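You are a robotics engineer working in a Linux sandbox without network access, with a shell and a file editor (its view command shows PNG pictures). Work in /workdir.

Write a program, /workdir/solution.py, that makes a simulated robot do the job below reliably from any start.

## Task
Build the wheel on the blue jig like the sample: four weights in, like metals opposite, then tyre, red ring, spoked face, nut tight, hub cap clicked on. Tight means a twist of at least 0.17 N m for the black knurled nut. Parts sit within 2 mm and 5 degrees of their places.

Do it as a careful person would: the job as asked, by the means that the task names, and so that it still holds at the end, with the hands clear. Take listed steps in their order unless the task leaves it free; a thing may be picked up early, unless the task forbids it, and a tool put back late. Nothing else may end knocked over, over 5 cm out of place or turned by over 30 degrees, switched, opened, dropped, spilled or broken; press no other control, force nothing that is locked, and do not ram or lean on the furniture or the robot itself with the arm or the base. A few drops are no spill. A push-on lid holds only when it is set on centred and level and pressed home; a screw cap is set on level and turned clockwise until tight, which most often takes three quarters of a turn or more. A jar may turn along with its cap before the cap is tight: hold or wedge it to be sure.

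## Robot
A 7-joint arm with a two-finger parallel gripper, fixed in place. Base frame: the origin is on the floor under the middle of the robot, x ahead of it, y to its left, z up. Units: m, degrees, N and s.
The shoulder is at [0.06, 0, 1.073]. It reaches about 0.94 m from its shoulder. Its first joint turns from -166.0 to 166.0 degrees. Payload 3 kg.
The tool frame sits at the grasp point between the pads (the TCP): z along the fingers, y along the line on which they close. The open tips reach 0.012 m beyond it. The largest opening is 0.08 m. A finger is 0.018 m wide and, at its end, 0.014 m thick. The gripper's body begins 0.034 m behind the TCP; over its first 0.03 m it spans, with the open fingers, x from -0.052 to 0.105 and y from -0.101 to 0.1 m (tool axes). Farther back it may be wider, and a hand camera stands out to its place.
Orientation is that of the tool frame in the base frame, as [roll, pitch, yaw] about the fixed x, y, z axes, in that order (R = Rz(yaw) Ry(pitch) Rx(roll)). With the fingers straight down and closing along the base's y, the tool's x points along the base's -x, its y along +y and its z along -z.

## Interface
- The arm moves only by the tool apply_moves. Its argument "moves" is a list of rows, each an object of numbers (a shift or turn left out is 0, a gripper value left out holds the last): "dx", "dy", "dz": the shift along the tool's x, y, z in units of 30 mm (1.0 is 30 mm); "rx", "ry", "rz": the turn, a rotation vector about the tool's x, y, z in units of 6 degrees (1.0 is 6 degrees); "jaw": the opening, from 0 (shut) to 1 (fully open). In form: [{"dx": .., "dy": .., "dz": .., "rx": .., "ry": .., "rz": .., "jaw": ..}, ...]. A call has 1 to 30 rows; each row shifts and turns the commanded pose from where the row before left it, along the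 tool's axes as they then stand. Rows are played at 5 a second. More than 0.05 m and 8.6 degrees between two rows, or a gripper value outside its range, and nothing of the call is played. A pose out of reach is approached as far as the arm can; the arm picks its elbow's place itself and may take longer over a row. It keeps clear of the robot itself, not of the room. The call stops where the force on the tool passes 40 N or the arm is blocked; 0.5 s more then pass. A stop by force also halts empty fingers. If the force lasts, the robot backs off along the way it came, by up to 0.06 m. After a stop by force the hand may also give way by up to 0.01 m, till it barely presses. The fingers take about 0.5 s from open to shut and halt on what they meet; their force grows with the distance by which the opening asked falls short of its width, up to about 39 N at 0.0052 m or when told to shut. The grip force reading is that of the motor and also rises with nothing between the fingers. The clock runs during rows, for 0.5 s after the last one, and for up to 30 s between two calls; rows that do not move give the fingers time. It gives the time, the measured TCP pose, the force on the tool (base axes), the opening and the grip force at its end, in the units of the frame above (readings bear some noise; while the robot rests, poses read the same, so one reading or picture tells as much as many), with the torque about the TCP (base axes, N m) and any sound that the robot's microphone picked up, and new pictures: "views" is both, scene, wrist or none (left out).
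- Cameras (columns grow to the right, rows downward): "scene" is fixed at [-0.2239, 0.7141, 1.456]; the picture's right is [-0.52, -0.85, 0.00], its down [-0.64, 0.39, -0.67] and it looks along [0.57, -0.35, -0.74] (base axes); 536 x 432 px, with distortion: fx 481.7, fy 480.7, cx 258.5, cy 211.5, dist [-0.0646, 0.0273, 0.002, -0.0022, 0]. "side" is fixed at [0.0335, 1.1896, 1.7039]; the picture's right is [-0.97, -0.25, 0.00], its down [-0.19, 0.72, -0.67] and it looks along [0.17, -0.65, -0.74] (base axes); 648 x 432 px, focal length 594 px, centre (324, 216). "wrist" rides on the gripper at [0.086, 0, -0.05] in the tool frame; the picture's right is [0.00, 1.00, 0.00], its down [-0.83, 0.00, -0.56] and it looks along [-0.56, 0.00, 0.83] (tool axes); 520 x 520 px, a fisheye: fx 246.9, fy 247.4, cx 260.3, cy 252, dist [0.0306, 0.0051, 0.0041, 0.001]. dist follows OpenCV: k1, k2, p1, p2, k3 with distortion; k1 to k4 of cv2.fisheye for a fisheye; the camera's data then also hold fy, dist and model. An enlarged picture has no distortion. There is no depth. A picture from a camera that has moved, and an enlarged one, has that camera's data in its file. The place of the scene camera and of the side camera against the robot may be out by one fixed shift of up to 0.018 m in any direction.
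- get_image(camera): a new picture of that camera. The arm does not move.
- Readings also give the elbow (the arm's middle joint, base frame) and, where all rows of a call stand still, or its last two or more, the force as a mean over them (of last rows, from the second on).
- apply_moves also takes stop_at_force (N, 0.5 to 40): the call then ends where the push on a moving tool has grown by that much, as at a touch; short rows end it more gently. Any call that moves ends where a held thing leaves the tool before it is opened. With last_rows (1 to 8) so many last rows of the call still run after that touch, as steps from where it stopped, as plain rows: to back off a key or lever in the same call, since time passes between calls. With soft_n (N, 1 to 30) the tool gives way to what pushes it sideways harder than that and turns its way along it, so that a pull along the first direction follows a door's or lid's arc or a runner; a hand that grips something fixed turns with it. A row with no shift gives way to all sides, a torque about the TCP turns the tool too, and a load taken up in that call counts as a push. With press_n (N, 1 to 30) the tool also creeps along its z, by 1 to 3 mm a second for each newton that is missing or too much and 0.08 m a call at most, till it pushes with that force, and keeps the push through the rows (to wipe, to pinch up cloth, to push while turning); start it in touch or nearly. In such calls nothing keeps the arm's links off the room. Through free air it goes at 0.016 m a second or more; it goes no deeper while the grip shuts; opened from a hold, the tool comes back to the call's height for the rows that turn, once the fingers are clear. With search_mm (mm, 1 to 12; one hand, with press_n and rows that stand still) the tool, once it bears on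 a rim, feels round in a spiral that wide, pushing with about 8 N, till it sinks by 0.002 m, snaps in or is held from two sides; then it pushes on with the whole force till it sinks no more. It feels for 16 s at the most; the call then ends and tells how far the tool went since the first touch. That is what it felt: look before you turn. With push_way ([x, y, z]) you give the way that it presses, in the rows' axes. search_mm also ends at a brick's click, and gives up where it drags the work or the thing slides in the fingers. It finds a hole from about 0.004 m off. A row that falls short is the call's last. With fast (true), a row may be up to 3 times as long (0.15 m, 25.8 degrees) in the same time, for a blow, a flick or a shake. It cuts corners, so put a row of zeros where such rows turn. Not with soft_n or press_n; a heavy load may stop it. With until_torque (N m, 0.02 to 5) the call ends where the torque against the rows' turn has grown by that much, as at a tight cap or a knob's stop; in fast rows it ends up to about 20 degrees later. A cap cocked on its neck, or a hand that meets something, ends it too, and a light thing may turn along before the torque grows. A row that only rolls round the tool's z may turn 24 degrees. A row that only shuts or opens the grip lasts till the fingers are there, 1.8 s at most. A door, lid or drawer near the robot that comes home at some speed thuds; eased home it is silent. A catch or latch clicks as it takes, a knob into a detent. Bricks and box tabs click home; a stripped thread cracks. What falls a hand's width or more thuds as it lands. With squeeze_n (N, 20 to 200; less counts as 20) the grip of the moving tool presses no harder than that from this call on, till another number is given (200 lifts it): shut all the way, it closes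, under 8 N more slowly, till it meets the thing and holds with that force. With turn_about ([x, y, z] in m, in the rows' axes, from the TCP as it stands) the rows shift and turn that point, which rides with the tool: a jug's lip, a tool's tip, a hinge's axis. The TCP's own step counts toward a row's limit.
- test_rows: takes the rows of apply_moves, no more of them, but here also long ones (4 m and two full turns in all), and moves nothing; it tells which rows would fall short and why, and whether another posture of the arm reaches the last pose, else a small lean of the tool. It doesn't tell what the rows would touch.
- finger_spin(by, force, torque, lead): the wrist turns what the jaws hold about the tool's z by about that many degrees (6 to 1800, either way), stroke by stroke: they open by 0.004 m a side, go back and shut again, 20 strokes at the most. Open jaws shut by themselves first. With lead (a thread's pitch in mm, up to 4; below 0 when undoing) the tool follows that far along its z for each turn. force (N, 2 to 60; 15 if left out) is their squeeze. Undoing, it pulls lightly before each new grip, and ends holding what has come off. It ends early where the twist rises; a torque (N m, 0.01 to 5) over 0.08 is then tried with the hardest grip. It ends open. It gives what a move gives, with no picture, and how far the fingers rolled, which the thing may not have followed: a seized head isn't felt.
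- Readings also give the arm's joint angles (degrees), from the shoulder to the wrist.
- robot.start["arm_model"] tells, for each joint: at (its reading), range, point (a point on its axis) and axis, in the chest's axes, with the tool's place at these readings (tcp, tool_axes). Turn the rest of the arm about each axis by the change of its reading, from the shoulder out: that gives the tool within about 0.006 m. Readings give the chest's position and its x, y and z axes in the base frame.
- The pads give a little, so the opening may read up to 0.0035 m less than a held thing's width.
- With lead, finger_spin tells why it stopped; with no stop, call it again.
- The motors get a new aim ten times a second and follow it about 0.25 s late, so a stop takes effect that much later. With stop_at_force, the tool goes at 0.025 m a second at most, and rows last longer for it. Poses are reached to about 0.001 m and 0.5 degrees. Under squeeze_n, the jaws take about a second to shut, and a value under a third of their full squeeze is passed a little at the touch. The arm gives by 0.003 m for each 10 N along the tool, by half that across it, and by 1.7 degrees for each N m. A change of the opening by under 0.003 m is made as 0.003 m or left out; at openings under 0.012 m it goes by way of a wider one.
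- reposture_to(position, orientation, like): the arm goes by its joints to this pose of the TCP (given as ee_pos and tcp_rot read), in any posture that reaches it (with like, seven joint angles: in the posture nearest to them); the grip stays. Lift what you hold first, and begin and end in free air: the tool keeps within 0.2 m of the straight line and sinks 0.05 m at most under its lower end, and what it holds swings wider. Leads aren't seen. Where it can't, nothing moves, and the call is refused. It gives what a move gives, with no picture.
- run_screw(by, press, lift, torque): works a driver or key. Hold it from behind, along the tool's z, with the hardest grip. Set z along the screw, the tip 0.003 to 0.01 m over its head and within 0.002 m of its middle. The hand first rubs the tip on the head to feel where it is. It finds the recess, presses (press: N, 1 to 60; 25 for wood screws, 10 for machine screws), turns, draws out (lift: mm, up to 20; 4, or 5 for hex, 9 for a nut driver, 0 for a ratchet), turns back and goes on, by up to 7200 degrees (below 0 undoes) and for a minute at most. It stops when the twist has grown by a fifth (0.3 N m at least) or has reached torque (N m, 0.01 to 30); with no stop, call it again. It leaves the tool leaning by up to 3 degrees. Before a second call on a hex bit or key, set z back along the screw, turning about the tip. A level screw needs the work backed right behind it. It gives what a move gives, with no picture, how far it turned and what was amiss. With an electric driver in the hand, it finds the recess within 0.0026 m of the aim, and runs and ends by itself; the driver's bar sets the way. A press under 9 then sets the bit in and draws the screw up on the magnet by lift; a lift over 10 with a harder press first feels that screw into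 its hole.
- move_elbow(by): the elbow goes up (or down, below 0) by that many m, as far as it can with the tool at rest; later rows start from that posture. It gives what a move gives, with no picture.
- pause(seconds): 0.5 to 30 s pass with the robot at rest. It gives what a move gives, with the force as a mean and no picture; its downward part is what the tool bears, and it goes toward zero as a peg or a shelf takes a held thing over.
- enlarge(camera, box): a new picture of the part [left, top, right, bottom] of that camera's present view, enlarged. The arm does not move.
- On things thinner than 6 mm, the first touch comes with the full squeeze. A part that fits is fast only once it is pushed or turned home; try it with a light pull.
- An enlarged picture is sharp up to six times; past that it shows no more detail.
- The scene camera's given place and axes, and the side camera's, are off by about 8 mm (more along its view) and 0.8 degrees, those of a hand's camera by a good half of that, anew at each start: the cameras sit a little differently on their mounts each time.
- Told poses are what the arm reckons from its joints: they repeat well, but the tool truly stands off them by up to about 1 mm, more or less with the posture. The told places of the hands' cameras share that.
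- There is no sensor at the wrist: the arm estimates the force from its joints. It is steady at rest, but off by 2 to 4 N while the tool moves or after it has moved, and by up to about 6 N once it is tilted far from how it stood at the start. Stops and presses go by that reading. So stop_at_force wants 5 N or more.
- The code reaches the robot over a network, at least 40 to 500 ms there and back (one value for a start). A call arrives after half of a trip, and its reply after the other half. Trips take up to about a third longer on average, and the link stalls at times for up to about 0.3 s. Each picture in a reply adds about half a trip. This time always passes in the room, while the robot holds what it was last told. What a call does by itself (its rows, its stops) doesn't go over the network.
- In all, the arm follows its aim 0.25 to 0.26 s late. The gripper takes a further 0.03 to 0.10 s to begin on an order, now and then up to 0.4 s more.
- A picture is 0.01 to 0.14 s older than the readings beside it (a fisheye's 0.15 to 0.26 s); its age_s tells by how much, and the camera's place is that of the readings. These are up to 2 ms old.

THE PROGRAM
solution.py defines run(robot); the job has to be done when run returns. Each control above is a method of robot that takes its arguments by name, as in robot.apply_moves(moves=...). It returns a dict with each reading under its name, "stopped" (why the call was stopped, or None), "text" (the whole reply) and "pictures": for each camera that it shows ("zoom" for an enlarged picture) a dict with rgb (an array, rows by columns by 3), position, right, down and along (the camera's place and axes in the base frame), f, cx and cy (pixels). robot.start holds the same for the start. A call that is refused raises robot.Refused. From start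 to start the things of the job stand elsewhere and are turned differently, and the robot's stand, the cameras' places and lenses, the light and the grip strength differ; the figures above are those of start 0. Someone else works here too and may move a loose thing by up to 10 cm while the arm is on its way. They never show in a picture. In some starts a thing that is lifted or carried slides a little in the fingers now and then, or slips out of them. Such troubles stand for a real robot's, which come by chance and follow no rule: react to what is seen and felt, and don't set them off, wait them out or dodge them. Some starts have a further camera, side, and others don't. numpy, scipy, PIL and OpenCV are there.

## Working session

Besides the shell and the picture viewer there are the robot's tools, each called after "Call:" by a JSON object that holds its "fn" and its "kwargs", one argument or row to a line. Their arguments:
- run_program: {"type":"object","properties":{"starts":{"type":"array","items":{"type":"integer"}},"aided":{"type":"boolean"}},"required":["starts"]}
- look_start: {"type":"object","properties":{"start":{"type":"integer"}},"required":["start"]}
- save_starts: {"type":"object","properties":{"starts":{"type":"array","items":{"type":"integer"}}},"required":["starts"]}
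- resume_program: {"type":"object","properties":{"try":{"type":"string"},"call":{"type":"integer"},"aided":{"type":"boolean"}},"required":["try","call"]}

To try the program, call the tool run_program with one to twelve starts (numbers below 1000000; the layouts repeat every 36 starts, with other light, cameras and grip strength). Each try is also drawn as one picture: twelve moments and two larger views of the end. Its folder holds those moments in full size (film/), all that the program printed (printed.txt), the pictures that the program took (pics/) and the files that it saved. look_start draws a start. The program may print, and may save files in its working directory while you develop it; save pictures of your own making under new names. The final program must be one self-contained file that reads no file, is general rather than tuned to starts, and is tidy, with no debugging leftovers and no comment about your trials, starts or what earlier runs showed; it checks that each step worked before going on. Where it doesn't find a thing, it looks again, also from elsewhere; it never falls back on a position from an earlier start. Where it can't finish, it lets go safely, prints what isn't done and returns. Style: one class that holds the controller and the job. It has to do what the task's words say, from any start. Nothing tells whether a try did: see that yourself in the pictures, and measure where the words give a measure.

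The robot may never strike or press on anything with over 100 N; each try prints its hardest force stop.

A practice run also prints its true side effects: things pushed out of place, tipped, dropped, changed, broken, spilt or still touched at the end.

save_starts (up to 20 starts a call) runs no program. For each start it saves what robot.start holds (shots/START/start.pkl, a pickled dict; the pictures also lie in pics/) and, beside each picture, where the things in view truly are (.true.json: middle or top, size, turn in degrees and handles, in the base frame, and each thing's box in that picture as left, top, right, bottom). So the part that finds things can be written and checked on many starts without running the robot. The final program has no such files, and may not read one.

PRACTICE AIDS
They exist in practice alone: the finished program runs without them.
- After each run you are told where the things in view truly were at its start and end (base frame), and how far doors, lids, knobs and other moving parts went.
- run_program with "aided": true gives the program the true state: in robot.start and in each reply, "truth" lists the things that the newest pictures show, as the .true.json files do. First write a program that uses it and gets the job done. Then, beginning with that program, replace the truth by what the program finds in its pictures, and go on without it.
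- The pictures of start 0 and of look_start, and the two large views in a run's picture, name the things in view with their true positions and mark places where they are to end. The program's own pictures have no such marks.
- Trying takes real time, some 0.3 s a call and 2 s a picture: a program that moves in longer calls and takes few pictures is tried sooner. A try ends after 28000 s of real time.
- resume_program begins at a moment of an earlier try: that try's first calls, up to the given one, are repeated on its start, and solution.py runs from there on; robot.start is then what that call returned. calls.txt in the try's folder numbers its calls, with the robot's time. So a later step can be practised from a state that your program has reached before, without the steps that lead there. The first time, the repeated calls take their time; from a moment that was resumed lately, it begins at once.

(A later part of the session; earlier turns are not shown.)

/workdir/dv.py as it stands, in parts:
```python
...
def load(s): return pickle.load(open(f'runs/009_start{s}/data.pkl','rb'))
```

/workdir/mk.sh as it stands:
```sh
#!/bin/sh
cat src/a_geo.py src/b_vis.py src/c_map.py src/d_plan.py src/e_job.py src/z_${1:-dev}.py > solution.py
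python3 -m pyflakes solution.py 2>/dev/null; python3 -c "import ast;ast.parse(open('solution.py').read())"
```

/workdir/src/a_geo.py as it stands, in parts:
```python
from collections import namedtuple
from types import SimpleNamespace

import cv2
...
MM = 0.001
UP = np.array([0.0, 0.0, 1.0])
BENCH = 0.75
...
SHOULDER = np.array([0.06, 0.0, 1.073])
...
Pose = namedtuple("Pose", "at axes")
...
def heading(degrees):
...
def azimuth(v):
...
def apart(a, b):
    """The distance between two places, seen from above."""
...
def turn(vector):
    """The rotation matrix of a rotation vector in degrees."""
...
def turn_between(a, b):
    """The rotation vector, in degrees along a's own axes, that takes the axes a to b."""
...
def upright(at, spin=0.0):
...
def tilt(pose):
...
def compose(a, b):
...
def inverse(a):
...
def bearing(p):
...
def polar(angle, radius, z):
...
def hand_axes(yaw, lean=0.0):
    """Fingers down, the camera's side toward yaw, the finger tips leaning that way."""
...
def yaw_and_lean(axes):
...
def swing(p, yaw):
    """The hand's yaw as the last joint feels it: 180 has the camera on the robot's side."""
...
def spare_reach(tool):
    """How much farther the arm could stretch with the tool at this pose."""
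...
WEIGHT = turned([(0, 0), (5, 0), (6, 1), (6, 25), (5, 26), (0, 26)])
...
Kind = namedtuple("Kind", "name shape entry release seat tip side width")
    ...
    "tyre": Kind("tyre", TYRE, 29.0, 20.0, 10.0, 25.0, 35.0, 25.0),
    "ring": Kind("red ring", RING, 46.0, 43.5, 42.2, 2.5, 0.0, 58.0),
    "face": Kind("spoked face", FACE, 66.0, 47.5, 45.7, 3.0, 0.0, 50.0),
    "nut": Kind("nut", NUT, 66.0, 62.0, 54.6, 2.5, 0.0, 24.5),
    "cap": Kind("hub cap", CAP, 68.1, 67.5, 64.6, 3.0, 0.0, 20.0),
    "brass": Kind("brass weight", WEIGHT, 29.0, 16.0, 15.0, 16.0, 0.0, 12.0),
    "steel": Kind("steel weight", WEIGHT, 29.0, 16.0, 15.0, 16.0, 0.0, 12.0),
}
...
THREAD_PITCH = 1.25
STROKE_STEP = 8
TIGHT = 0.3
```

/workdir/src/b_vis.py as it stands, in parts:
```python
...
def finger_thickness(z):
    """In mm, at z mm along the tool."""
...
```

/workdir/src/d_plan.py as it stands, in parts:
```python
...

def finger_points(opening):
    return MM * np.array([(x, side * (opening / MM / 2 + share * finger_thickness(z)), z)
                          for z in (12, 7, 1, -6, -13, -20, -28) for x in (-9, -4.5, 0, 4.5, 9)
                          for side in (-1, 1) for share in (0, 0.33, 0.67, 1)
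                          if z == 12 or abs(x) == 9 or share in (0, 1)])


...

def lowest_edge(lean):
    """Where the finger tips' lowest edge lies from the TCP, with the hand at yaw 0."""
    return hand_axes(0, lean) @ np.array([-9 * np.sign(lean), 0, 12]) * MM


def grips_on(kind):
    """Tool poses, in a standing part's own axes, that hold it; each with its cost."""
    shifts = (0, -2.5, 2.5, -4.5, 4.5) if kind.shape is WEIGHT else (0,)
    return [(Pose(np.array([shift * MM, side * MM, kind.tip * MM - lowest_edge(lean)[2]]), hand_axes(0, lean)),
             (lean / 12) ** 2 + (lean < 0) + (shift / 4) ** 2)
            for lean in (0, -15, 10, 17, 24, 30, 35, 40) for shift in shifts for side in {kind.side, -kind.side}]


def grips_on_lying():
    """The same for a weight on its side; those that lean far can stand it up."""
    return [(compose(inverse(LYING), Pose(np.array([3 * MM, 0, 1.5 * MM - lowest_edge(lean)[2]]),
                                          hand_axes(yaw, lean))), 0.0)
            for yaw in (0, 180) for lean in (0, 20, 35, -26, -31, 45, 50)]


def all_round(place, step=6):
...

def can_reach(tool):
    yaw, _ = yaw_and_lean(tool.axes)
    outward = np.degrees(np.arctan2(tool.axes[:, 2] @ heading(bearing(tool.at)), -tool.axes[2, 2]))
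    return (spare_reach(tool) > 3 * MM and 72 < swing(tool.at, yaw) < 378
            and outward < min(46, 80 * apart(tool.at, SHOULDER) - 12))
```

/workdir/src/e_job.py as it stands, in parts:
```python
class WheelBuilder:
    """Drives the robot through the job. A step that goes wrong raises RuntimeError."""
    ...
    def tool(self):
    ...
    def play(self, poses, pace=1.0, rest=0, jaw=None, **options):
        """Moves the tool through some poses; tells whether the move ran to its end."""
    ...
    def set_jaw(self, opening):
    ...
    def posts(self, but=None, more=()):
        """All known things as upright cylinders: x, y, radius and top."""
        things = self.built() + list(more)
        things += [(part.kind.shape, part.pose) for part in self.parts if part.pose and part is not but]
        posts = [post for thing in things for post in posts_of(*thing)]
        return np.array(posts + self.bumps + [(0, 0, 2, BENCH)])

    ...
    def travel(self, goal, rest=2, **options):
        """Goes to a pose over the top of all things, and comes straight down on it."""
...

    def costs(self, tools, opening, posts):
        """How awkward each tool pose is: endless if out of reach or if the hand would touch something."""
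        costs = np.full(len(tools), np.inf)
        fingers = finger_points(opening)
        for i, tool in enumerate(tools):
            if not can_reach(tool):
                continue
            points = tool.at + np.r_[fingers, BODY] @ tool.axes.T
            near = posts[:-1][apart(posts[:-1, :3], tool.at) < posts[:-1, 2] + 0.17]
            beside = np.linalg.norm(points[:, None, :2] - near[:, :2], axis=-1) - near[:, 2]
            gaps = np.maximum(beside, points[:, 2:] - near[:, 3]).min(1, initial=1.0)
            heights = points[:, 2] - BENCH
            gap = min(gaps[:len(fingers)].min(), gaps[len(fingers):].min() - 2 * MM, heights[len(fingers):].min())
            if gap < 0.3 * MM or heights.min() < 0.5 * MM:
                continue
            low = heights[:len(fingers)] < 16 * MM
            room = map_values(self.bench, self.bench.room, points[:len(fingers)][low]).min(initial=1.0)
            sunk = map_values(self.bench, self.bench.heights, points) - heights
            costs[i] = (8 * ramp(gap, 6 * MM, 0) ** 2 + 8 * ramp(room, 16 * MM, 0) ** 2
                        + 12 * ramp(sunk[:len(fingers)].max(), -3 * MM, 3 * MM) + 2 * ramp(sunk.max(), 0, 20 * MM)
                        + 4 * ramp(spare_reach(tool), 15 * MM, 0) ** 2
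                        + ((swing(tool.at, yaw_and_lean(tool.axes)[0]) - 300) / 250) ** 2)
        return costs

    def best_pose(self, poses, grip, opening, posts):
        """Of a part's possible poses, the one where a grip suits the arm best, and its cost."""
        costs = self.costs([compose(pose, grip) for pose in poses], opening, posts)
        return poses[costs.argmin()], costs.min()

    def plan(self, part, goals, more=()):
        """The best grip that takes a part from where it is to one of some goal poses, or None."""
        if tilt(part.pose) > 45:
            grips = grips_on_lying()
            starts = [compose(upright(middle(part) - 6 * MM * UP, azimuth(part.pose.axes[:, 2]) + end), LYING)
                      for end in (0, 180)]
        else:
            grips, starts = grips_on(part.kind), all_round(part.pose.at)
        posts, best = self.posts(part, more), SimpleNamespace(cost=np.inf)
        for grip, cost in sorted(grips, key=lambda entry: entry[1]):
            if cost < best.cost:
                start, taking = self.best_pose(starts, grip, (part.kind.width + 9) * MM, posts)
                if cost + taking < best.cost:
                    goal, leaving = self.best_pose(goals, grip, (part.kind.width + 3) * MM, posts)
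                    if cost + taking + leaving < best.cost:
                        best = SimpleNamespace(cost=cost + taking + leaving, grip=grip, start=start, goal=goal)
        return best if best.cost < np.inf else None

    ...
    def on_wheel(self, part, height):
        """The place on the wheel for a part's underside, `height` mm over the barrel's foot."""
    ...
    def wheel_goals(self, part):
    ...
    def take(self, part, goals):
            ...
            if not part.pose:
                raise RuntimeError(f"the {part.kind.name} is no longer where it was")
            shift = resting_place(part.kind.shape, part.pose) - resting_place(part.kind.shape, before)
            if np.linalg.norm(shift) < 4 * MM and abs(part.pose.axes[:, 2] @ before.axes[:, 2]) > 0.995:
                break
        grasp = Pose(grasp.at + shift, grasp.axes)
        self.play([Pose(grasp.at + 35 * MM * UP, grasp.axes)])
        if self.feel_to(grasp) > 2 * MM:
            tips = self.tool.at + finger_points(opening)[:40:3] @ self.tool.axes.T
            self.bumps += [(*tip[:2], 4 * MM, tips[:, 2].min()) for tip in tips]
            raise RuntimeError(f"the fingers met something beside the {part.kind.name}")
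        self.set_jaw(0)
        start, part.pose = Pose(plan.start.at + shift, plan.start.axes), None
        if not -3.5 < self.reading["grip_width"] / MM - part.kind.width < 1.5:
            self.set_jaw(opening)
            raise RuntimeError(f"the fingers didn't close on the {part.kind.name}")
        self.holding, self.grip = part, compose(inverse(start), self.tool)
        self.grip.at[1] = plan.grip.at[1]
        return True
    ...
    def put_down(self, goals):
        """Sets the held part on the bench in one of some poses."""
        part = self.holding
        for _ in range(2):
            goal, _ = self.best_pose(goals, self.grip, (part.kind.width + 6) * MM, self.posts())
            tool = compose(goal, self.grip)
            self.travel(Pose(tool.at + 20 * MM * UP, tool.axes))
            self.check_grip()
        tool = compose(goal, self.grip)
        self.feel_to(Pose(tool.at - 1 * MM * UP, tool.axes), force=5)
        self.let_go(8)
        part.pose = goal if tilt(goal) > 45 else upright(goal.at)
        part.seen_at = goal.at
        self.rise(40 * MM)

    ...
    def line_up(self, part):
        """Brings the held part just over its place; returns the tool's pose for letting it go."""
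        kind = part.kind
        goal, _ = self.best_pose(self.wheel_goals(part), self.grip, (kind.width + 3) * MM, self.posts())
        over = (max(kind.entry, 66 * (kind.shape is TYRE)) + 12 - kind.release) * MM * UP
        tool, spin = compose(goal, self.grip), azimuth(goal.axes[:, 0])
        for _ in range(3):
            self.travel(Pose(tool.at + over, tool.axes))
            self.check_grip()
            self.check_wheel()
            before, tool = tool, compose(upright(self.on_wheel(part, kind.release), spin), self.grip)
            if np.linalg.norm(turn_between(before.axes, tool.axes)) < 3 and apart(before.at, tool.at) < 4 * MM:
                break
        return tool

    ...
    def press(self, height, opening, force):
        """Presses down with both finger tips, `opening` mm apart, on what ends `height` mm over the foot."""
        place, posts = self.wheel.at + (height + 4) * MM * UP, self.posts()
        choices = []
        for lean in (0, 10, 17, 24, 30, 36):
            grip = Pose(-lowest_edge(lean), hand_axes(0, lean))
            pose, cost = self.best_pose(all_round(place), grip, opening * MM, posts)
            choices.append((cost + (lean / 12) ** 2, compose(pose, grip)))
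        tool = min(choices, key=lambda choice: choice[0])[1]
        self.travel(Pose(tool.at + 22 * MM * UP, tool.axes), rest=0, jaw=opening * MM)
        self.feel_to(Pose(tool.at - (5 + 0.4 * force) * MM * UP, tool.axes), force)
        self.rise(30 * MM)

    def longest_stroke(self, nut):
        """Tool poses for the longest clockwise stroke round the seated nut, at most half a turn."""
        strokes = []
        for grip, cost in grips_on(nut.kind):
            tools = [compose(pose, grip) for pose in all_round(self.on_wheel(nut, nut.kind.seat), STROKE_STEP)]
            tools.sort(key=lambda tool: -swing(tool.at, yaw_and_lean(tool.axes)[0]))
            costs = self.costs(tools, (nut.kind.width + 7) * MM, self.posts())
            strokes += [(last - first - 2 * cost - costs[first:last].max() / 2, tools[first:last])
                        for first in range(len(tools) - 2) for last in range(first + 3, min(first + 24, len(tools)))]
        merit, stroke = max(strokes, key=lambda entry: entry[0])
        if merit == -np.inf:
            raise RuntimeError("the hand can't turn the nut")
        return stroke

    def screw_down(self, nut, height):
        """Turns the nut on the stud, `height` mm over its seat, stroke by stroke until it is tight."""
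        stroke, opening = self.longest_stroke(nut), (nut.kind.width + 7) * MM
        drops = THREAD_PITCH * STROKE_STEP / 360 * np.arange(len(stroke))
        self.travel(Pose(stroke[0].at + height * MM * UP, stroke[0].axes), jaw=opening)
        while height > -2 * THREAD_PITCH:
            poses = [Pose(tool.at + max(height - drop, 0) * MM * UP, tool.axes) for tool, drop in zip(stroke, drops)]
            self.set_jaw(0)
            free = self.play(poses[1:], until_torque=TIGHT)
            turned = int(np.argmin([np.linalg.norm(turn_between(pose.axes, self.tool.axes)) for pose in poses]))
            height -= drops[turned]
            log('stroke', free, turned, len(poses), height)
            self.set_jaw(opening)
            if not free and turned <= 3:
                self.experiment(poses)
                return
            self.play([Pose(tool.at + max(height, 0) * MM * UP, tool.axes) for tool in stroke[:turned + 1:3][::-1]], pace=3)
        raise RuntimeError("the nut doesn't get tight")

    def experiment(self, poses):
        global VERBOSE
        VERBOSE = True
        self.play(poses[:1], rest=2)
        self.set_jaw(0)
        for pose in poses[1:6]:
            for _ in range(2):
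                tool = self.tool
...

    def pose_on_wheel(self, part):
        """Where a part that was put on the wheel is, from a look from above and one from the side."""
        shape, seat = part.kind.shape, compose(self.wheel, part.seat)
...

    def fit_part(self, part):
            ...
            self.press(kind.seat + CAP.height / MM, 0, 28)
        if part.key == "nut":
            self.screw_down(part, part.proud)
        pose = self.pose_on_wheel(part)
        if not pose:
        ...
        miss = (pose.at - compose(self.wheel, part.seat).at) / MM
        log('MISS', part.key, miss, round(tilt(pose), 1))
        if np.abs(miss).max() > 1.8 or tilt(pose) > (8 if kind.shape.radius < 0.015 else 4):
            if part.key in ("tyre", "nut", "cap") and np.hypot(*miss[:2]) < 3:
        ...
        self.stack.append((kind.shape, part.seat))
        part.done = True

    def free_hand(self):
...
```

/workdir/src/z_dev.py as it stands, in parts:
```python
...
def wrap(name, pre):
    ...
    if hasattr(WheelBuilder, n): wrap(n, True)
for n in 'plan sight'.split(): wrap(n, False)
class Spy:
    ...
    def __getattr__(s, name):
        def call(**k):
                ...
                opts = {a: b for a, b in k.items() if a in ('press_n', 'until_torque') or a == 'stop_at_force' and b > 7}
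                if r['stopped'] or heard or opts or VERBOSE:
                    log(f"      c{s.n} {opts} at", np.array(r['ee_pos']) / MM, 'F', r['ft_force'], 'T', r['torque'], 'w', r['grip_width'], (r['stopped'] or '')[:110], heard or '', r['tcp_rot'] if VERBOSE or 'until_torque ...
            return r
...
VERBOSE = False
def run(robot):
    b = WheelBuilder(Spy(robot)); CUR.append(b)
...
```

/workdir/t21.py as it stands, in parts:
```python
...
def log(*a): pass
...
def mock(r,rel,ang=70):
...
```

```bash
cd /workdir && cp -r src tmp/src_ctx4 && python3 - <<'E'
import re
def sub(path, old, new):
    s=open(path).read(); assert s.count(old)==1, (path, old, s.count(old)); open(path,'w').write(s.replace(old,new))
def between(path, a, b, new):
    s=open(path).read(); i=s.index(a); j=s.index(b,i); open(path,'w').write(s[:i]+new+s[j:])

sub('src/a_geo.py','from collections import namedtuple\n','from collections import namedtuple\nfrom itertools import groupby, product\n')
sub('src/a_geo.py','''66.0, 62.0, 54.6, 2.5, 0.0, 24.5)''','''66.0, 62.0, 54.6, 2.2, 0.0, 24.5)''')
sub('src/a_geo.py','''Kind("brass weight", WEIGHT, 29.0, 16.0, 15.0, 16.0''','''Kind("brass weight", WEIGHT, 29.0, 22.5, 15.0, 16.0''')
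sub('src/a_geo.py','''Kind("steel weight", WEIGHT, 29.0, 16.0, 15.0, 16.0''','''Kind("steel weight", WEIGHT, 29.0, 22.5, 15.0, 16.0''')
sub('src/a_geo.py','TIGHT = 0.3','TIGHT = 0.17')

between('src/d_plan.py','def grips_on(kind):','def grips_on_lying','''def grips_on(kind):
    """Tool poses, in a standing part's own axes, that hold it; each with its cost."""
    shifts, raises = ((0, -2.5, 2.5, -4.5, 4.5), (0, 2.5, 5)) if kind.shape is WEIGHT else ((0,), (0,))
    grips = []
    for lean, shift, raised, side in product(LEANS, shifts, raises, {kind.side, -kind.side}):
        edge, slope = lowest_edge(lean) / MM, np.tan(np.radians(lean))
        pad_lost = raised + (max(-(edge[0] + shift) * slope, (edge[0] + shift) / slope) if lean else 0)
        if pad_lost < 6.2:
            grips.append((Pose(np.array([shift, side, kind.tip + raised - edge[2]]) * MM, hand_axes(0, lean)),
                          (lean / 12) ** 2 + max(-lean / 12, 0) + (shift / 4) ** 2 + (pad_lost / 3) ** 2))
    return grips


''')
sub('src/d_plan.py','''def lowest_edge(lean):''','''LEANS = (0, 10, 17, 24, 30, 35, 40, -15, -24, -30, -35)


def lowest_edge(lean):''')

between('src/e_job.py','    def longest_stroke','    def pose_on_wheel','''    def longest_stroke(self, nut):
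        """Tool poses for the longest clockwise stroke round the seated nut that the arm can make."""
        seats, strokes = all_round(self.on_wheel(nut, nut.kind.seat), STROKE_STEP), []
        for grip, cost in grips_on(nut.kind):
            tools = sorted((compose(seat, grip) for seat in seats), key=lambda tool: -swing_of(tool))
            costs = self.costs(tools, NUT_OPENING, self.posts())
            for is_free, run in groupby(zip(tools, costs), key=lambda entry: entry[1] < np.inf):
                stroke = [tool for tool, _ in run][:36]
                if is_free and len(stroke) > 5:
                    strokes.append((np.log(len(stroke)) - cost / 12, stroke))
        if not strokes:
            raise RuntimeError("the hand can't turn the nut")
        return max(strokes, key=lambda entry: entry[0])[1]

    def twist(self, poses, pace):
        """Grips the nut, turns it through some poses and lets go; tells the twist that it took at the end."""
        if not self.play([self.tool, *poses], pace, jaw=0):
            raise RuntimeError("the hand was stopped while it turned the nut")
        if self.reading["grip_width"] < 20 * MM:
            raise RuntimeError("the nut isn't between the fingers")
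        gripping = self.reading["torque"][2]
        self.set_jaw(NUT_OPENING)
        return gripping - self.reading["torque"][2]

    def screw_down(self, nut):
        """Turns the nut down the stud, stroke by stroke; tells whether it was felt to be tight."""
        stroke = self.longest_stroke(nut)
        drops = THREAD_PITCH * STROKE_STEP / 360 * np.arange(len(stroke))
        # A hand that points straight down only rolls, and may do so fast.
        stride = 3 if abs(yaw_and_lean(stroke[0].axes)[1]) < 1 else 1

        def raised(tool, by):
            return Pose(tool.at + max(by, 0) * MM * UP, tool.axes)

        self.travel(raised(stroke[0], nut.proud), jaw=NUT_OPENING)
        while nut.proud > -3.5 * THREAD_PITCH:
            poses = [raised(tool, nut.proud - drop) for tool, drop in zip(stroke, drops)]
            # The knurl makes the twist come and go, so it is felt at several angles.
            twists = [self.twist([pose], 1) for pose in poses[1:5]] if nut.proud < -0.4 * THREAD_PITCH else []
            self.twist(poses[:len(twists):-stride][::-1], stride)
            nut.proud -= drops[-1]
            if twists and max(twists) >= TIGHT and np.mean(twists) >= TIGHT / 2:
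                return True
            self.play([raised(tool, nut.proud) for tool in stroke[:-1:stride][::-1]], stride)
        return False

''')
sub('src/d_plan.py','''def can_reach(tool):
    yaw, _ = yaw_and_lean(tool.axes)
''','''def swing_of(tool):
    return swing(tool.at, yaw_and_lean(tool.axes)[0])


def can_reach(tool):
''')
sub('src/d_plan.py','72 < swing(tool.at, yaw) < 378','72 < swing_of(tool) < 378')
sub('src/e_job.py','((swing(tool.at, yaw_and_lean(tool.axes)[0]) - 300) / 250) ** 2)','''((swing_of(tool) - 300) / 250) ** 2
                        + 15 * sum(apart(tool.at, bump.at) < 0.02 and tool.at[2] < bump.at[2] + MM
                                   and np.linalg.norm(turn_between(tool.axes, bump.axes)) < 14 for bump in self.bumps))''')
sub('src/e_job.py','posts + self.bumps + [(0, 0, 2, BENCH)]','posts + [(0, 0, 2, BENCH)]')
sub('src/e_job.py','''            tips = self.tool.at + finger_points(opening)[:40:3] @ self.tool.axes.T
            self.bumps += [(*tip[:2], 4 * MM, tips[:, 2].min()) for tip in tips]
            raise RuntimeError(f"the fingers met something beside the {part.kind.name}")''','''            self.bumps.append(self.tool)
            raise RuntimeError(f"the hand met something beside the {part.kind.name}")''')
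sub('src/a_geo.py','STROKE_STEP = 8\n','STROKE_STEP = 8\nNUT_OPENING = 32 * MM\n')
sub('src/e_job.py','''        if part.key == "nut":
            self.screw_down(part, part.proud)
        pose = self.pose_on_wheel(part)''','''        holds = part.key != "nut" or self.screw_down(part)
        pose = self.pose_on_wheel(part)''')
sub('src/e_job.py','''        log('MISS', part.key, miss, round(tilt(pose), 1))
''','')
sub('src/e_job.py','''        part.done = True
''','''        part.done = holds
        if not holds:
            print(f"The nut is down, but its twist wasn't felt to reach {TIGHT} N m.")
''')
s=open('src/z_dev.py').read()
s=s.replace("for n in 'plan sight'.split(): wrap(n, False)","""for n in 'plan sight twist'.split(): wrap(n, False)
_pw = WheelBuilder.pose_on_wheel
def pw(self, part):
    pose = _pw(self, part)
    if pose: log('MISS', part.key, (pose.at - compose(self.wheel, part.seat).at) / MM, round(tilt(pose), 1))
    return pose
WheelBuilder.pose_on_wheel = pw
_ls = WheelBuilder.longest_stroke
def ls(self, nut):
    s = _ls(self, nut); log('stroke', len(s), 'lean', round(yaw_and_lean(s[0].axes)[1]), 'swings', round(swing_of(s[0])), round(swing_of(s[-1]))); return s
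WheelBuilder.longest_stroke = ls
_sv = WheelBuilder.survey
def sv(self):
    _sv(self); log('wheel', self.wheel.at / MM, round(apart(self.wheel.at, SHOULDER), 3), round(azimuth(self.wheel.axes[:, 0])))
    pickle.dump(dict(bench=vars(self.bench), wheel=tuple(self.wheel), parts=[p.pose and tuple(p.pose) for p in self.parts]), open('survey.pkl', 'wb'))
WheelBuilder.survey = sv
_cg = WheelBuilder.check_grip
def cg(self):
    g = self.grip; _cg(self); d = compose(g, inverse(self.grip))
    if np.linalg.norm(d.at) > 1.5 * MM or tilt(d) > 3: log('   GRIP moved', d.at / MM, round(tilt(d), 1))
WheelBuilder.check_grip = cg""")
s=s.replace("if r['stopped'] or heard or opts or VERBOSE:","if r['stopped'] or heard or opts or VERBOSE or max(np.abs(r['ft_force'])) > 8:")
s=s.replace("'w', r['grip_width'],","'w', r['grip_width'], r['grip_force'],")
s=s.replace("""def run(robot):""","""_print = print
def print(*a, **k):
    _print(*a, **k)
    if 'file' not in k: log('PRINT', *a)
def run(robot):""")
open('src/z_dev.py','w').write(s)
E
sh mk.sh; cat > t22.py <<'E'
exec(open('t21.py').read().split("if __name__")[0])
for r,rel in ((0.868,29),(0.868,34),(0.861,26),(0.84,23),(0.84,30),(0.82,25),(0.80,25),(0.7,28)):
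    b=mock(r,rel); print(r,rel); t=time.time()
    out=[]
    for part in b.parts:
        part.pose=upright(polar(50,0.62,BENCH)); p=b.plan(part,b.wheel_goals(part)); part.pose=None
        if p: g=compose(p.goal,p.grip); L=yaw_and_lean(g.axes)[1]; out.append(f'{part.key} {p.cost:3.0f} lean {L:3.0f} x {p.grip.at[0]/MM:4.1f} tip {(p.grip.at+lowest_edge(round(L)))[2]/MM:4.1f} sw {swing_of(g):3.0f}')
        else: out.append('NONE')
        if part.key=='nut':
            s=b.longest_stroke(part); out.append(f'stroke {len(s)} lean {yaw_and_lean(s[0].axes)[1]:.0f} {swing_of(s[0]):.0f} {swing_of(s[-1]):.0f}')
        b.stack.append((part.kind.shape,part.seat))
    print('  ',' | '.join(out[:4])); print('  ',' | '.join(out[4:]), round(time.time()-t,1))
E
python3 t22.py
```

```text
0.868 29
   brass  14 lean -35 x  0.0 tip 16.0 sw 208 | brass   9 lean  17 x -4.5 tip 16.0 sw 378 | steel  12 lean  30 x -4.5 tip 16.0 sw 316 | NONE
   tyre  10 lean  17 x  0.0 tip 25.0 sw 328 | NONE | NONE | nut   6 lean  24 x  0.0 tip  2.2 sw 359 | stroke 11 lean -30 218 138 | cap   5 lean  24 x  0.0 tip  3.0 sw 359 6.0
0.868 34
   brass  16 lean -35 x  0.0 tip 16.0 sw 211 | brass  10 lean -24 x  0.0 tip 18.5 sw 213 | steel  12 lean  30 x -2.5 tip 16.0 sw 313 | steel  22 lean  40 x -4.5 tip 16.0 sw 315
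   tyre  10 lean  17 x  0.0 tip 25.0 sw 328 | NONE | NONE | nut   6 lean  24 x  0.0 tip  2.2 sw 359 | stroke 11 lean -30 218 138 | cap   5 lean  24 x  0.0 tip  3.0 sw 359 6.2
0.861 26
   brass  12 lean -30 x  0.0 tip 16.0 sw 206 | brass   7 lean  17 x -4.5 tip 16.0 sw 378 | steel  12 lean  30 x -4.5 tip 16.0 sw 313 | NONE
   tyre   8 lean  17 x  0.0 tip 25.0 sw 328 | NONE | NONE | nut   6 lean  24 x  0.0 tip  2.2 sw 341 | stroke 10 lean -24 218 146 | cap   5 lean  24 x  0.0 tip  3.0 sw 338 5.8
0.84 23
   brass   7 lean  24 x  2.5 tip 18.5 sw 377 | brass   3 lean  10 x -4.5 tip 16.0 sw 378 | steel  10 lean  24 x -2.5 tip 18.5 sw 301 | steel  11 lean  24 x  4.5 tip 16.0 sw 318
   tyre   7 lean  10 x  0.0 tip 25.0 sw 313 | NONE | NONE | nut   4 lean  17 x  0.0 tip  2.2 sw 332 | stroke 15 lean -24 234 122 | cap   3 lean  17 x  0.0 tip  3.0 sw 332 4.5
0.84 30
   brass   8 lean -24 x -2.5 tip 16.0 sw 208 | brass   5 lean  10 x -4.5 tip 16.0 sw 378 | steel   7 lean  17 x -4.5 tip 16.0 sw 307 | steel  10 lean  24 x  2.5 tip 16.0 sw 315
   tyre   7 lean  10 x  0.0 tip 25.0 sw 313 | NONE | NONE | nut   4 lean  17 x  0.0 tip  2.2 sw 332 | stroke 15 lean -24 234 122 | cap   3 lean  17 x  0.0 tip  3.0 sw 332 4.5
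0.82 25
   brass   4 lean -15 x -2.5 tip 16.0 sw 205 | brass   3 lean   0 x -4.5 tip 16.0 sw 378 | steel   5 lean  10 x -4.5 tip 16.0 sw 295 | steel   5 lean  17 x  4.5 tip 18.5 sw 309
   tyre   7 lean  10 x  0.0 tip 25.0 sw 300 | NONE | NONE | nut   2 lean  10 x  0.0 tip  2.2 sw 326 | stroke 17 lean -15 242 114 | cap   1 lean  10 x  0.0 tip  3.0 sw 326 3.1
0.8 25
   brass   2 lean  10 x  4.5 tip 16.0 sw 376 | brass   1 lean   0 x  2.5 tip 16.0 sw 207 | steel   1 lean   0 x -4.5 tip 16.0 sw 295 | steel   2 lean  10 x  2.5 tip 16.0 sw 297
   tyre   7 lean  10 x  0.0 tip 25.0 sw 300 | NONE | NONE | nut   2 lean  10 x  0.0 tip  2.2 sw 299 | stroke 36 lean 0 370 90 | cap   1 lean  10 x  0.0 tip  3.0 sw 299 1.8
0.7 28
   brass   1 lean   0 x -2.5 tip 16.0 sw 208 | brass   1 lean   0 x  2.5 tip 16.0 sw 210 | steel   1 lean   0 x -4.5 tip 16.0 sw 298 | steel   1 lean   0 x  4.5 tip 16.0 sw 300
   tyre   7 lean  10 x  0.0 tip 25.0 sw 300 | NONE | NONE | nut   2 lean   0 x  0.0 tip  2.2 sw 299 | stroke 36 lean 0 370 90 | cap   1 lean   0 x  0.0 tip  3.0 sw 299 2.3
```

```bash
cd /workdir && grep -n 'Kind("' runs/014_start4/solution.py; grep -h MISS runs/014*/log.txt | sort | tr '\n' ';'
```

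```text
148:    "tyre": Kind("tyre", TYRE, 29.0, 20.0, 10.0, 25.0, 35.0, 25.0),
149:    "ring": Kind("red ring", RING, 46.0, 44.0, 42.5, 2.5, 0.0, 58.0),
150:    "face": Kind("spoked face", FACE, 66.0, 48.5, 46.7, 3.0, 0.0, 50.0),
151:    "nut": Kind("nut", NUT, 66.0, 62.0, 55.7, 2.5, 0.0, 24.5),
152:    "cap": Kind("hub cap", CAP, 69.2, 68.0, 65.7, 3.0, 0.0, 20.0),
153:    "brass": Kind("brass weight", WEIGHT, 29.0, 16.0, 15.0, 16.0, 0.0, 12.0),
154:    "steel": Kind("steel weight", WEIGHT, 29.0, 16.0, 15.0, 16.0, 0.0, 12.0),
MISS brass [ 0.1 -0.3 -0.1] 0.2;MISS brass [ 1.  -0.   0.1] 1.1;MISS brass [-0.  -0.6  0.5] 0.3;MISS brass [-0.2 -0.  -0.5] 0.4;MISS brass [-0.6 -0.1 -0.5] 0.1;MISS brass [-0.6 -0.4 -0.2] 0.1;MISS cap [-0.1 -0.3 -1.3] 0.3;MISS cap [-0.5  0.1 -0.3] 0.4;MISS cap [-0.9  0.1 -1. ] 0.3;MISS face [ 0.3 -0.2 -1. ] 0.2;MISS face [ 0.4  0.  -0.2] 0.0;MISS face [-0.7 -0.2 -0.6] 0.1;MISS nut [ 0.1 -0.4 -0.8] 0.7;MISS nut [-0.2  0.5 -0.4] 0.8;MISS nut [-0.6  0.6  4.8] 0.7;MISS nut [-1.   0.5 -0.4] 0.1;MISS ring [ 0.1 -0.2 -0.6] 0.2;MISS ring [ 0.2 -0.7 -0. ] 0.1;MISS ring [-0.2  0.2  0. ] 1.3;MISS steel [-0.2  0.2 -0.9] 0.2;MISS steel [-0.4  0.1  0.5] 0.2;MISS steel [-0.5 -0.2  0.1] 0.4;MISS steel [-0.7  0.1  0.7] 0.1;MISS steel [-0.8 -0.1 -0.1] 0.3;MISS steel [0.5 0.  0.6] 0.7;MISS tyre [-0.5 -0.2  0.1] 0.2;MISS tyre [-1.4  0.4 -1. ] 0.2;MISS tyre [1.4 0.3 1.3] 0.1;
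```

```bash
cd /workdir && sed -i 's/RING, 46.0, 43.5, 42.2, 2.5/RING, 46.0, 44.0, 42.2, 3.0/; s/FACE, 66.0, 47.5, 45.7/FACE, 66.0, 48.3, 45.7/' src/a_geo.py && cat > t23.py <<'E'
exec(open('t21.py').read().split("if __name__")[0])
for r,rel in ((0.868,29),(0.861,26),(0.868,20),(0.868,0)):
  for rl in (22.5,24,25.5):
   for alone in (0,1):
    b=mock(r,rel); t=time.time()
    out=[]
    for part in b.parts[2:4]:
        b.stack=b.stack[:1]+([] if alone else [(WEIGHT,p.seat) for p in b.parts[:2]])
        part.kind=part.kind._replace(release=rl)
        part.pose=upright(polar(50,0.62,BENCH)); p=b.plan(part,b.wheel_goals(part)); part.pose=None
        if p: g=compose(p.goal,p.grip); L=yaw_and_lean(g.axes)[1]; out.append(f'{part.key} {p.cost:3.0f} lean {L:3.0f} x {p.grip.at[0]/MM:4.1f} tip {(p.grip.at+lowest_edge(round(L)))[2]/MM:4.1f} sw {swing_of(g):3.0f} reach {spare_reach(g)/MM:.0f}')
        else: out.append('NONE')
    print(r,rel,rl,alone,' | '.join(out))
E
python3 t23.py
```

```text
0.868 29 22.5 0 steel  12 lean  30 x -4.5 tip 16.0 sw 316 reach 9 | NONE
0.868 29 22.5 1 steel  12 lean  30 x -4.5 tip 16.0 sw 316 reach 9 | NONE
0.868 29 24 0 steel  12 lean  24 x -4.5 tip 16.0 sw 322 reach 5 | NONE
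0.868 29 24 1 steel  12 lean  24 x -4.5 tip 16.0 sw 322 reach 5 | NONE
0.868 29 25.5 0 steel  12 lean  24 x -4.5 tip 16.0 sw 322 reach 6 | steel  21 lean  35 x  0.0 tip 21.0 sw 321 reach 4
0.868 29 25.5 1 steel  12 lean  24 x -4.5 tip 16.0 sw 322 reach 6 | steel  21 lean  35 x  0.0 tip 21.0 sw 321 reach 4
0.861 26 22.5 0 steel  12 lean  30 x -4.5 tip 16.0 sw 313 reach 12 | NONE
0.861 26 22.5 1 steel  12 lean  30 x -4.5 tip 16.0 sw 313 reach 12 | NONE
0.861 26 24 0 steel  11 lean  24 x -4.5 tip 16.0 sw 319 reach 9 | steel  23 lean  40 x -2.5 tip 18.5 sw 309 reach 3
0.861 26 24 1 steel  11 lean  24 x -4.5 tip 16.0 sw 319 reach 9 | steel  23 lean  40 x -2.5 tip 18.5 sw 309 reach 3
0.861 26 25.5 0 steel  11 lean  24 x -4.5 tip 16.0 sw 316 reach 6 | steel  19 lean  35 x  0.0 tip 21.0 sw 315 reach 5
0.861 26 25.5 1 steel  11 lean  24 x -4.5 tip 16.0 sw 316 reach 6 | steel  19 lean  35 x  0.0 tip 21.0 sw 315 reach 5
0.868 20 22.5 0 steel  14 lean  24 x -4.5 tip 16.0 sw 325 reach 5 | NONE
0.868 20 22.5 1 steel  14 lean  24 x -4.5 tip 16.0 sw 325 reach 5 | NONE
0.868 20 24 0 steel  14 lean  24 x -4.5 tip 16.0 sw 325 reach 5 | NONE
0.868 20 24 1 steel  14 lean  24 x -4.5 tip 16.0 sw 325 reach 5 | NONE
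0.868 20 25.5 0 steel  14 lean  24 x -4.5 tip 16.0 sw 325 reach 6 | NONE
0.868 20 25.5 1 steel  14 lean  24 x -4.5 tip 16.0 sw 325 reach 6 | NONE
0.868 0 22.5 0 NONE | NONE
0.868 0 22.5 1 NONE | NONE
0.868 0 24 0 NONE | NONE
0.868 0 24 1 NONE | NONE
0.868 0 25.5 0 NONE | NONE
0.868 0 25.5 1 NONE | NONE
```

```bash
cd /workdir && python3 - <<'E'
def sub(path, old, new):
    s=open(path).read(); assert s.count(old)==1, (path, old, s.count(old)); open(path,'w').write(s.replace(old,new))
sub('src/d_plan.py','''def finger_points(opening):
    return MM * np.array([(x, side * (opening / MM / 2 + share * finger_thickness(z)), z)''','''def finger_points(opening, play=0.0):
    """Points on the fingers, in the tool's axes, taking in a further opening by `play`."""
    return MM * np.array([(x, side * (opening / MM / 2 + share * (finger_thickness(z) + play / MM / 2)), z)''')
sub('src/d_plan.py','for z in (12, 7, 1, -6, -13, -20, -28) for x','for z in (12, 8, 4, 0, -4, -9, -14, -20, -28) for x')
sub('src/d_plan.py','LEANS = (0, 10, 17, 24, 30, 35, 40, -15, -24, -30, -35)','LEANS = (0, 10, 17, 24, 30, 35, 40, 45, 50, -15, -24, -30, -35, -40)')
s=open('src/e_job.py').read()
s=s.replace('def costs(self, tools, opening, posts):','def costs(self, tools, fingers, posts):').replace('''        fingers = finger_points(opening)
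        for i, tool''','''        for i, tool''')
s=s.replace('def best_pose(self, poses, grip, opening, posts):','def best_pose(self, poses, grip, fingers, posts):').replace('for pose in poses], opening, posts)','for pose in poses], fingers, posts)')
s=s.replace('''        posts, best = self.posts(part, more), SimpleNamespace(cost=np.inf)
''','''        posts, best = self.posts(part, more), SimpleNamespace(cost=np.inf)
        wide, shut = (finger_points(part.kind.width * MM, play) for play in (9 * MM, 4 * MM))
''')
s=s.replace('self.best_pose(starts, grip, (part.kind.width + 9) * MM, posts)','self.best_pose(starts, grip, wide, posts)')
s=s.replace('self.best_pose(goals, grip, (part.kind.width + 3) * MM, posts)','self.best_pose(goals, grip, shut, posts)')
s=s.replace('self.best_pose(goals, self.grip, (part.kind.width + 6) * MM, self.posts())','self.best_pose(goals, self.grip, finger_points(part.kind.width * MM, 8 * MM), self.posts())')
s=s.replace('self.best_pose(self.wheel_goals(part), self.grip, (kind.width + 3) * MM, self.posts())','self.best_pose(self.wheel_goals(part), self.grip, finger_points(kind.width * MM, 4 * MM), self.posts())')
s=s.replace('self.best_pose(all_round(place), grip, opening * MM, posts)','self.best_pose(all_round(place), grip, finger_points(opening * MM), posts)')
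s=s.replace('self.costs(tools, NUT_OPENING, self.posts())','self.costs(tools, finger_points(NUT_OPENING), self.posts())')
open('src/e_job.py','w').write(s)
E
sed -i 's/for rl in (22.5,24,25.5)/for rl in (20,22.5,24.5)/; s/for alone in (0,1)/for alone in (0,)/; s/b.parts\[2:4\]/b.parts[0:4]/; s/(0.868,0))/(0.868,0),(0.84,23))/; s/for p in b.parts\[:2\]\]/for p in b.parts[:4] if p is not part]/' t23.py; time python3 t23.py
```

```text
0.868 29 20 0 brass  17 lean -35 x  0.0 tip 16.0 sw 208 reach 5 | brass  12 lean -24 x  4.5 tip 16.0 sw 210 reach 17 | steel  15 lean  24 x -4.5 tip 18.5 sw 331 reach 12 | NONE
0.868 29 22.5 0 brass  17 lean -35 x  0.0 tip 16.0 sw 208 reach 6 | brass  10 lean  17 x -4.5 tip 16.0 sw 378 reach 7 | steel  13 lean  24 x -4.5 tip 16.0 sw 331 reach 12 | NONE
0.868 29 24.5 0 brass  16 lean -35 x  0.0 tip 16.0 sw 208 reach 6 | brass   9 lean  17 x -4.5 tip 18.5 sw 369 reach 10 | steel  11 lean  24 x -4.5 tip 16.0 sw 328 reach 10 | NONE
0.861 26 20 0 brass  14 lean -30 x  0.0 tip 16.0 sw 206 reach 6 | brass   9 lean -15 x  4.5 tip 16.0 sw 207 reach 6 | steel  15 lean  24 x -4.5 tip 18.5 sw 328 reach 16 | NONE
0.861 26 22.5 0 brass  14 lean -30 x  0.0 tip 16.0 sw 206 reach 6 | brass   8 lean  17 x -4.5 tip 16.0 sw 378 reach 14 | steel  13 lean  24 x -4.5 tip 16.0 sw 328 reach 16 | NONE
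0.861 26 24.5 0 brass  13 lean  30 x  2.5 tip 16.0 sw 376 reach 9 | brass   7 lean  17 x -2.5 tip 18.5 sw 378 reach 13 | steel  11 lean  24 x -4.5 tip 16.0 sw 319 reach 9 | NONE
0.868 20 20 0 brass  14 lean  35 x  0.0 tip 16.0 sw 377 reach 11 | brass  10 lean  17 x -4.5 tip 16.0 sw 377 reach 8 | steel  17 lean  24 x -4.5 tip 18.5 sw 325 reach 5 | NONE
0.868 20 22.5 0 brass  14 lean  30 x  0.0 tip 16.0 sw 377 reach 3 | brass   7 lean  17 x -4.5 tip 16.0 sw 377 reach 8 | steel  14 lean  24 x -4.5 tip 16.0 sw 325 reach 5 | NONE
0.868 20 24.5 0 brass  14 lean  30 x  0.0 tip 16.0 sw 377 reach 3 | brass   7 lean  17 x -4.5 tip 16.0 sw 377 reach 8 | steel  14 lean  24 x -4.5 tip 16.0 sw 322 reach 3 | NONE
0.868 0 20 0 brass  12 lean  30 x  0.0 tip 16.0 sw 359 reach 5 | brass   8 lean  17 x -4.5 tip 16.0 sw 359 reach 11 | NONE | NONE
0.868 0 22.5 0 brass  12 lean  30 x  0.0 tip 16.0 sw 359 reach 5 | brass   7 lean  17 x -4.5 tip 16.0 sw 359 reach 12 | NONE | NONE
0.868 0 24.5 0 brass  12 lean  30 x  0.0 tip 16.0 sw 359 reach 6 | brass   6 lean  17 x -4.5 tip 16.0 sw 359 reach 12 | NONE | NONE
0.84 23 20 0 brass   9 lean  24 x  2.5 tip 18.5 sw 377 reach 17 | brass   6 lean  10 x -4.5 tip 16.0 sw 378 reach 16 | steel  13 lean  24 x -4.5 tip 16.0 sw 298 reach 6 | steel  14 lean  24 x  4.5 tip 18.5 sw 315 reach 7
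0.84 23 22.5 0 brass   9 lean  24 x  2.5 tip 18.5 sw 377 reach 17 | brass   6 lean  10 x -4.5 tip 18.5 sw 378 reach 17 | steel  10 lean  17 x -2.5 tip 18.5 sw 313 reach 10 | steel  12 lean  24 x  4.5 tip 16.0 sw 315 reach 7
0.84 23 24.5 0 brass   7 lean  24 x  4.5 tip 16.0 sw 376 reach 15 | brass   5 lean  10 x -4.5 tip 16.0 sw 375 reach 17 | steel   8 lean  17 x -4.5 tip 18.5 sw 313 reach 12 | steel  10 lean  17 x  4.5 tip 18.5 sw 333 reach 4
real	1m19.118s
user	1m18.453s
sys	0m0.120s
```

```bash
cd /workdir && cat > t24.py <<'E'
exec(open('t21.py').read().split("if __name__")[0])
b=mock(0.868,29); part=b.parts[3]; P=b.on_wheel(part,23); print(apart(P,SHOULDER), (azimuth(P-b.wheel.at)-bearing(P))%360)
np.set_printoptions(linewidth=200,precision=0,suppress=True)
sws=np.arange(297,345,3); print('   ',sws)
for lean in (24,30,35,40,45,50,55,60):
    print(lean,np.array([spare_reach(compose(upright(P,bearing(P)+sw),Pose(np.array([0,0,17*MM-lowest_edge(lean)[2]]),hand_axes(0,lean))))/MM for sw in sws]))
st=pickle.load(open('shots/27/start.pkl','rb')); print(st['arm_model'])
E
python3 t24.py; cat runs/011_start27/printed.txt | head -30
```

```text
0.8758687527318018 299.91546410360024
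    [297 300 303 306 309 312 315 318 321 324 327 330 333 336 339 342]
24 [-38. -35. -31. -28. -25. -22. -19. -17. -14. -12. -10.  -8.  -6.  -5.  -3.  -2.]
30 [-33. -29. -24. -21. -17. -13. -10.  -7.  -4.  -1.   1.   3.   5.   7.   9.  10.]
35 [-29. -24. -20. -15. -11.  -7.  -3.   0.   3.   6.   9.  11.  13.  15.  17.  18.]
40 [-26. -21. -16. -11.  -6.  -2.   2.   6.   9.  12.  15.  17.  20.  21.  23.  24.]
45 [-24. -18. -12.  -7.  -2.   2.   7.  11.  14.  17.  20.  22.  24.  26.  28.  29.]
50 [-22. -16. -10.  -4.   1.   6.  10.  14.  18.  21.  24.  26.  28.  29.  31.  31.]
55 [-22. -15.  -9.  -3.   3.   8.  13.  17.  20.  24.  26.  28.  30.  31.  32.  33.]
60 [-22. -15.  -8.  -2.   4.   9.  14.  19.  22.  25.  28.  30.  31.  32.  33.  32.]
{'at': [32.98, -34.91, 0.12, 146.27, 0.06, 68.64, 33.06], 'range': [[-164.0, 164.0], [-99.0, 99.0], [-164.0, 164.0], [6.0, 174.0], [-164.0, 164.0], [-33.0, 179.0], [-209.0, 119.0]], 'point': [[0.06, 0.0, 0.0], [0.06, 0.0, 0.0], [-0.0917, -0.0984, 0.2591], [-0.035, -0.0615, 0.3064], [0.2898, 0.1501, 0.2433], [0.2898, 0.1501, 0.2433], [0.3636, 0.1981, 0.1363]], 'axis': [[0.0, 0.0, 1.0], [-0.5444, 0.8388, 0.0], [-0.4801, -0.3115, 0.8201], [-0.5459, 0.8379, -0.0012], [0.7806, 0.508, -0.3643], [-0.5456, 0.8381, -0.0003], [0.0001, -0.0003, -1.0]], 'slides': [False, False, False, False, False, False, False], 'tcp': [0.3636, 0.198, 0.0363], 'tool_axes': [[-1.0, -0.0001, -0.0001], [-0.0001, 1.0, -0.0003], [0.0001, -0.0003, -1.0]]}
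180 48 touch z 15.0 lean 48.0 [1.9, -1.2, 2.4] [0.31, 0.32, -0.07] [84.7, 66.0, 20.0, 63.2, -15.3, 101.8, 8.1] stopped in row 2: the force on the tool changed by as much a
180 55 touch z 16.8 lean 54.7 [1.3, 0.1, 2.4] [0.35, 0.07, 0.15] [88.1, 75.1, 18.7, 46.7, -14.7, 115.1, 6.5] stopped in row 2: the force on the tool changed by as much a
180 62 touch z 69.4 lean 60.8 [1.4, 0.2, 0.4] [0.2, 0.22, 0.05] [95.2, 81.5, 6.4, 26.7, -5.3, 132.7, 1.3] 
180 72 touch z 86.3 lean 69.5 [0.9, -0.1, -0.8] [0.13, 0.03, -0.14] [96.5, 83.4, 1.9, 24.0, -1.6, 142.1, 0.5] 
360 -35 touch z 15.5 lean -35.0 [1.8, 0.4, 1.7] [-0.01, 0.14, -0.06] [81.6, 54.1, 19.9, 83.6, -15.5, 80.7, -170.7] stopped in row 2: the force on the tool changed by as much a
360 -42 touch z 27.4 lean -41.9 [0.9, -0.9, 2.0] [0.38, 0.17, -0.15] [83.0, 58.5, 19.8, 74.2, -14.5, 92.3, -171.8] stopped in row 2: the force on the tool changed by as much a
360 -50 touch z 42.2 lean -50.0 [2.5, -0.9, -0.4] [0.15, 0.34, -0.15] [84.8, 65.2, 20.4, 61.0, -14.8, 106.8, -172.0] stopped in row 2: the force on the tool changed by as much a
360 -60 touch z 60.4 lean -60.1 [2.2, 1.2, 0.3] [0.22, 0.21, -0.17] [91.9, 82.5, 18.0, 27.2, -14.9, 131.6, -175.8] stopped in row 1: the force on the tool changed by as much a
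```

```bash
cd /workdir && cat > t25.py <<'E'
exec(open('t21.py').read().split("if __name__")[0])
np.set_printoptions(linewidth=200,precision=1,suppress=True)
ang=np.arange(0,360,10)
stud=np.concatenate([r*heading(ang)+z*UP for r,z in [(3,66),(4,65)]+[(4,z) for z in range(46,65,2)]+[(7,z) for z in range(35,46,2)]])
def search(r,rel,idx):
    b=mock(r,rel); part=b.parts[idx]; mouth=b.on_wheel(part,29); B=bearing(mouth)
    obst=np.concatenate([stud]+[p.seat.at/MM+6*heading(ang)+26*UP for p in b.parts[:4] if p is not part][:0])
    obst=b.wheel.at+obst*MM@b.wheel.axes.T
    res=[]
    for depth,mt in ((6.5,0),(5,0),(3.5,0),(6.5,3),(5,5),(4,7)):
      best=[]
      for td in (range(0,360,30) if mt else (0,)):
        T=turn(mt*heading(B+td+90))
        for sw in list(range(296,378,3))+list(range(150,260,3)):
            W=Pose(mouth-depth*MM*T[:,2], T@turn((B+sw)*UP))
            for lean in (range(20,53,3) if sw>280 else range(-20,-42,-3)):
                edge=lowest_edge(lean)/MM; sl=np.tan(np.radians(lean))
                t0=compose(W,Pose(np.array([0,0,18-edge[2]])*MM,hand_axes(0,lean)))
                if not -6*MM<spare_reach(t0): continue
                for shift in (-4.5,-2.5,0,2,3.5,5,6.5):
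                    rise=max(-(edge[0]+shift)*sl,(edge[0]+shift)/sl)
                    for tip in (13,16,18.5):
                        contact=26-tip-rise
                        if contact<3: continue
                        t=compose(W,Pose(np.array([shift,0,tip-edge[2]])*MM,t0.axes if 0 else hand_axes(0,lean)))
                        sr=spare_reach(t)/MM
                        if sr<2: continue
                        q=(obst-t.at)@t.axes/MM
                        d=np.stack([np.abs(q[:,0])-9,np.maximum(5.8-np.abs(q[:,1]),np.abs(q[:,1])-8-finger_thickness(q[:,2])),q[:,2]-12],1)
                        gap=(np.linalg.norm(np.maximum(d,0),axis=1)+np.minimum(d.max(1),0)).min()
                        best.append((min(gap,(contact-3)/2.5),gap,contact,sr,td,sw,lean,shift,tip))
      best.sort(reverse=True)
      print(r,rel,idx,'depth',depth,'tilt',mt,'[score gap contact reach tiltdir swing lean shift tip]',np.array(best[0]) if best else None, flush=True)
search(0.868,29,3); search(0.868,29,0)
E
time python3 t25.py
```

```text
0.868 29 3 depth 6.5 tilt 0 [score gap contact reach tiltdir swing lean shift tip] [ -1.3  -1.3  12.9   2.9   0.  311.   47.   -2.5  13. ]
0.868 29 3 depth 5 tilt 0 [score gap contact reach tiltdir swing lean shift tip] [ -1.3  -1.3  12.9   3.2   0.  311.   47.   -2.5  13. ]
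0.868 29 3 depth 3.5 tilt 0 [score gap contact reach tiltdir swing lean shift tip] [ -0.4  -0.4   6.2   2.1   0.  308.   50.   -4.5  18.5]
0.868 29 3 depth 6.5 tilt 3 [score gap contact reach tiltdir swing lean shift tip] [ -0.   -0.    6.2   2.6  60.  311.   50.   -4.5  18.5]
0.868 29 3 depth 5 tilt 5 [score gap contact reach tiltdir swing lean shift tip] [  0.4   0.8   3.9   2.2 270.  326.   32.    3.5  18.5]
0.868 29 3 depth 4 tilt 7 [score gap contact reach tiltdir swing lean shift tip] [  0.9   0.9   6.3   3.8 270.  326.   32.    2.   18.5]
0.868 29 0 depth 6.5 tilt 0 [score gap contact reach tiltdir swing lean shift tip] [  1.4   1.4  12.2  15.4   0.  207.  -41.    2.   13. ]
0.868 29 0 depth 5 tilt 0 [score gap contact reach tiltdir swing lean shift tip] [  1.5   1.5   6.7   2.9   0.  207.  -32.    0.   18.5]
0.868 29 0 depth 3.5 tilt 0 [score gap contact reach tiltdir swing lean shift tip] [  1.6   1.6   7.1   5.2   0.  207.  -35.   -2.5  16. ]
0.868 29 0 depth 6.5 tilt 3 [score gap contact reach tiltdir swing lean shift tip] [  1.6   1.6   7.8   2.4 240.  204.  -32.   -4.5  13. ]
0.868 29 0 depth 5 tilt 5 [score gap contact reach tiltdir swing lean shift tip] [  1.8   1.8   9.6   2.6   0.  204.  -38.    0.   16. ]
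0.868 29 0 depth 4 tilt 7 [score gap contact reach tiltdir swing lean shift tip] [  1.9   1.9   7.8   3.4 300.  374.   35.    2.   16. ]
real	0m42.164s
user	0m41.820s
sys	0m0.081s
```

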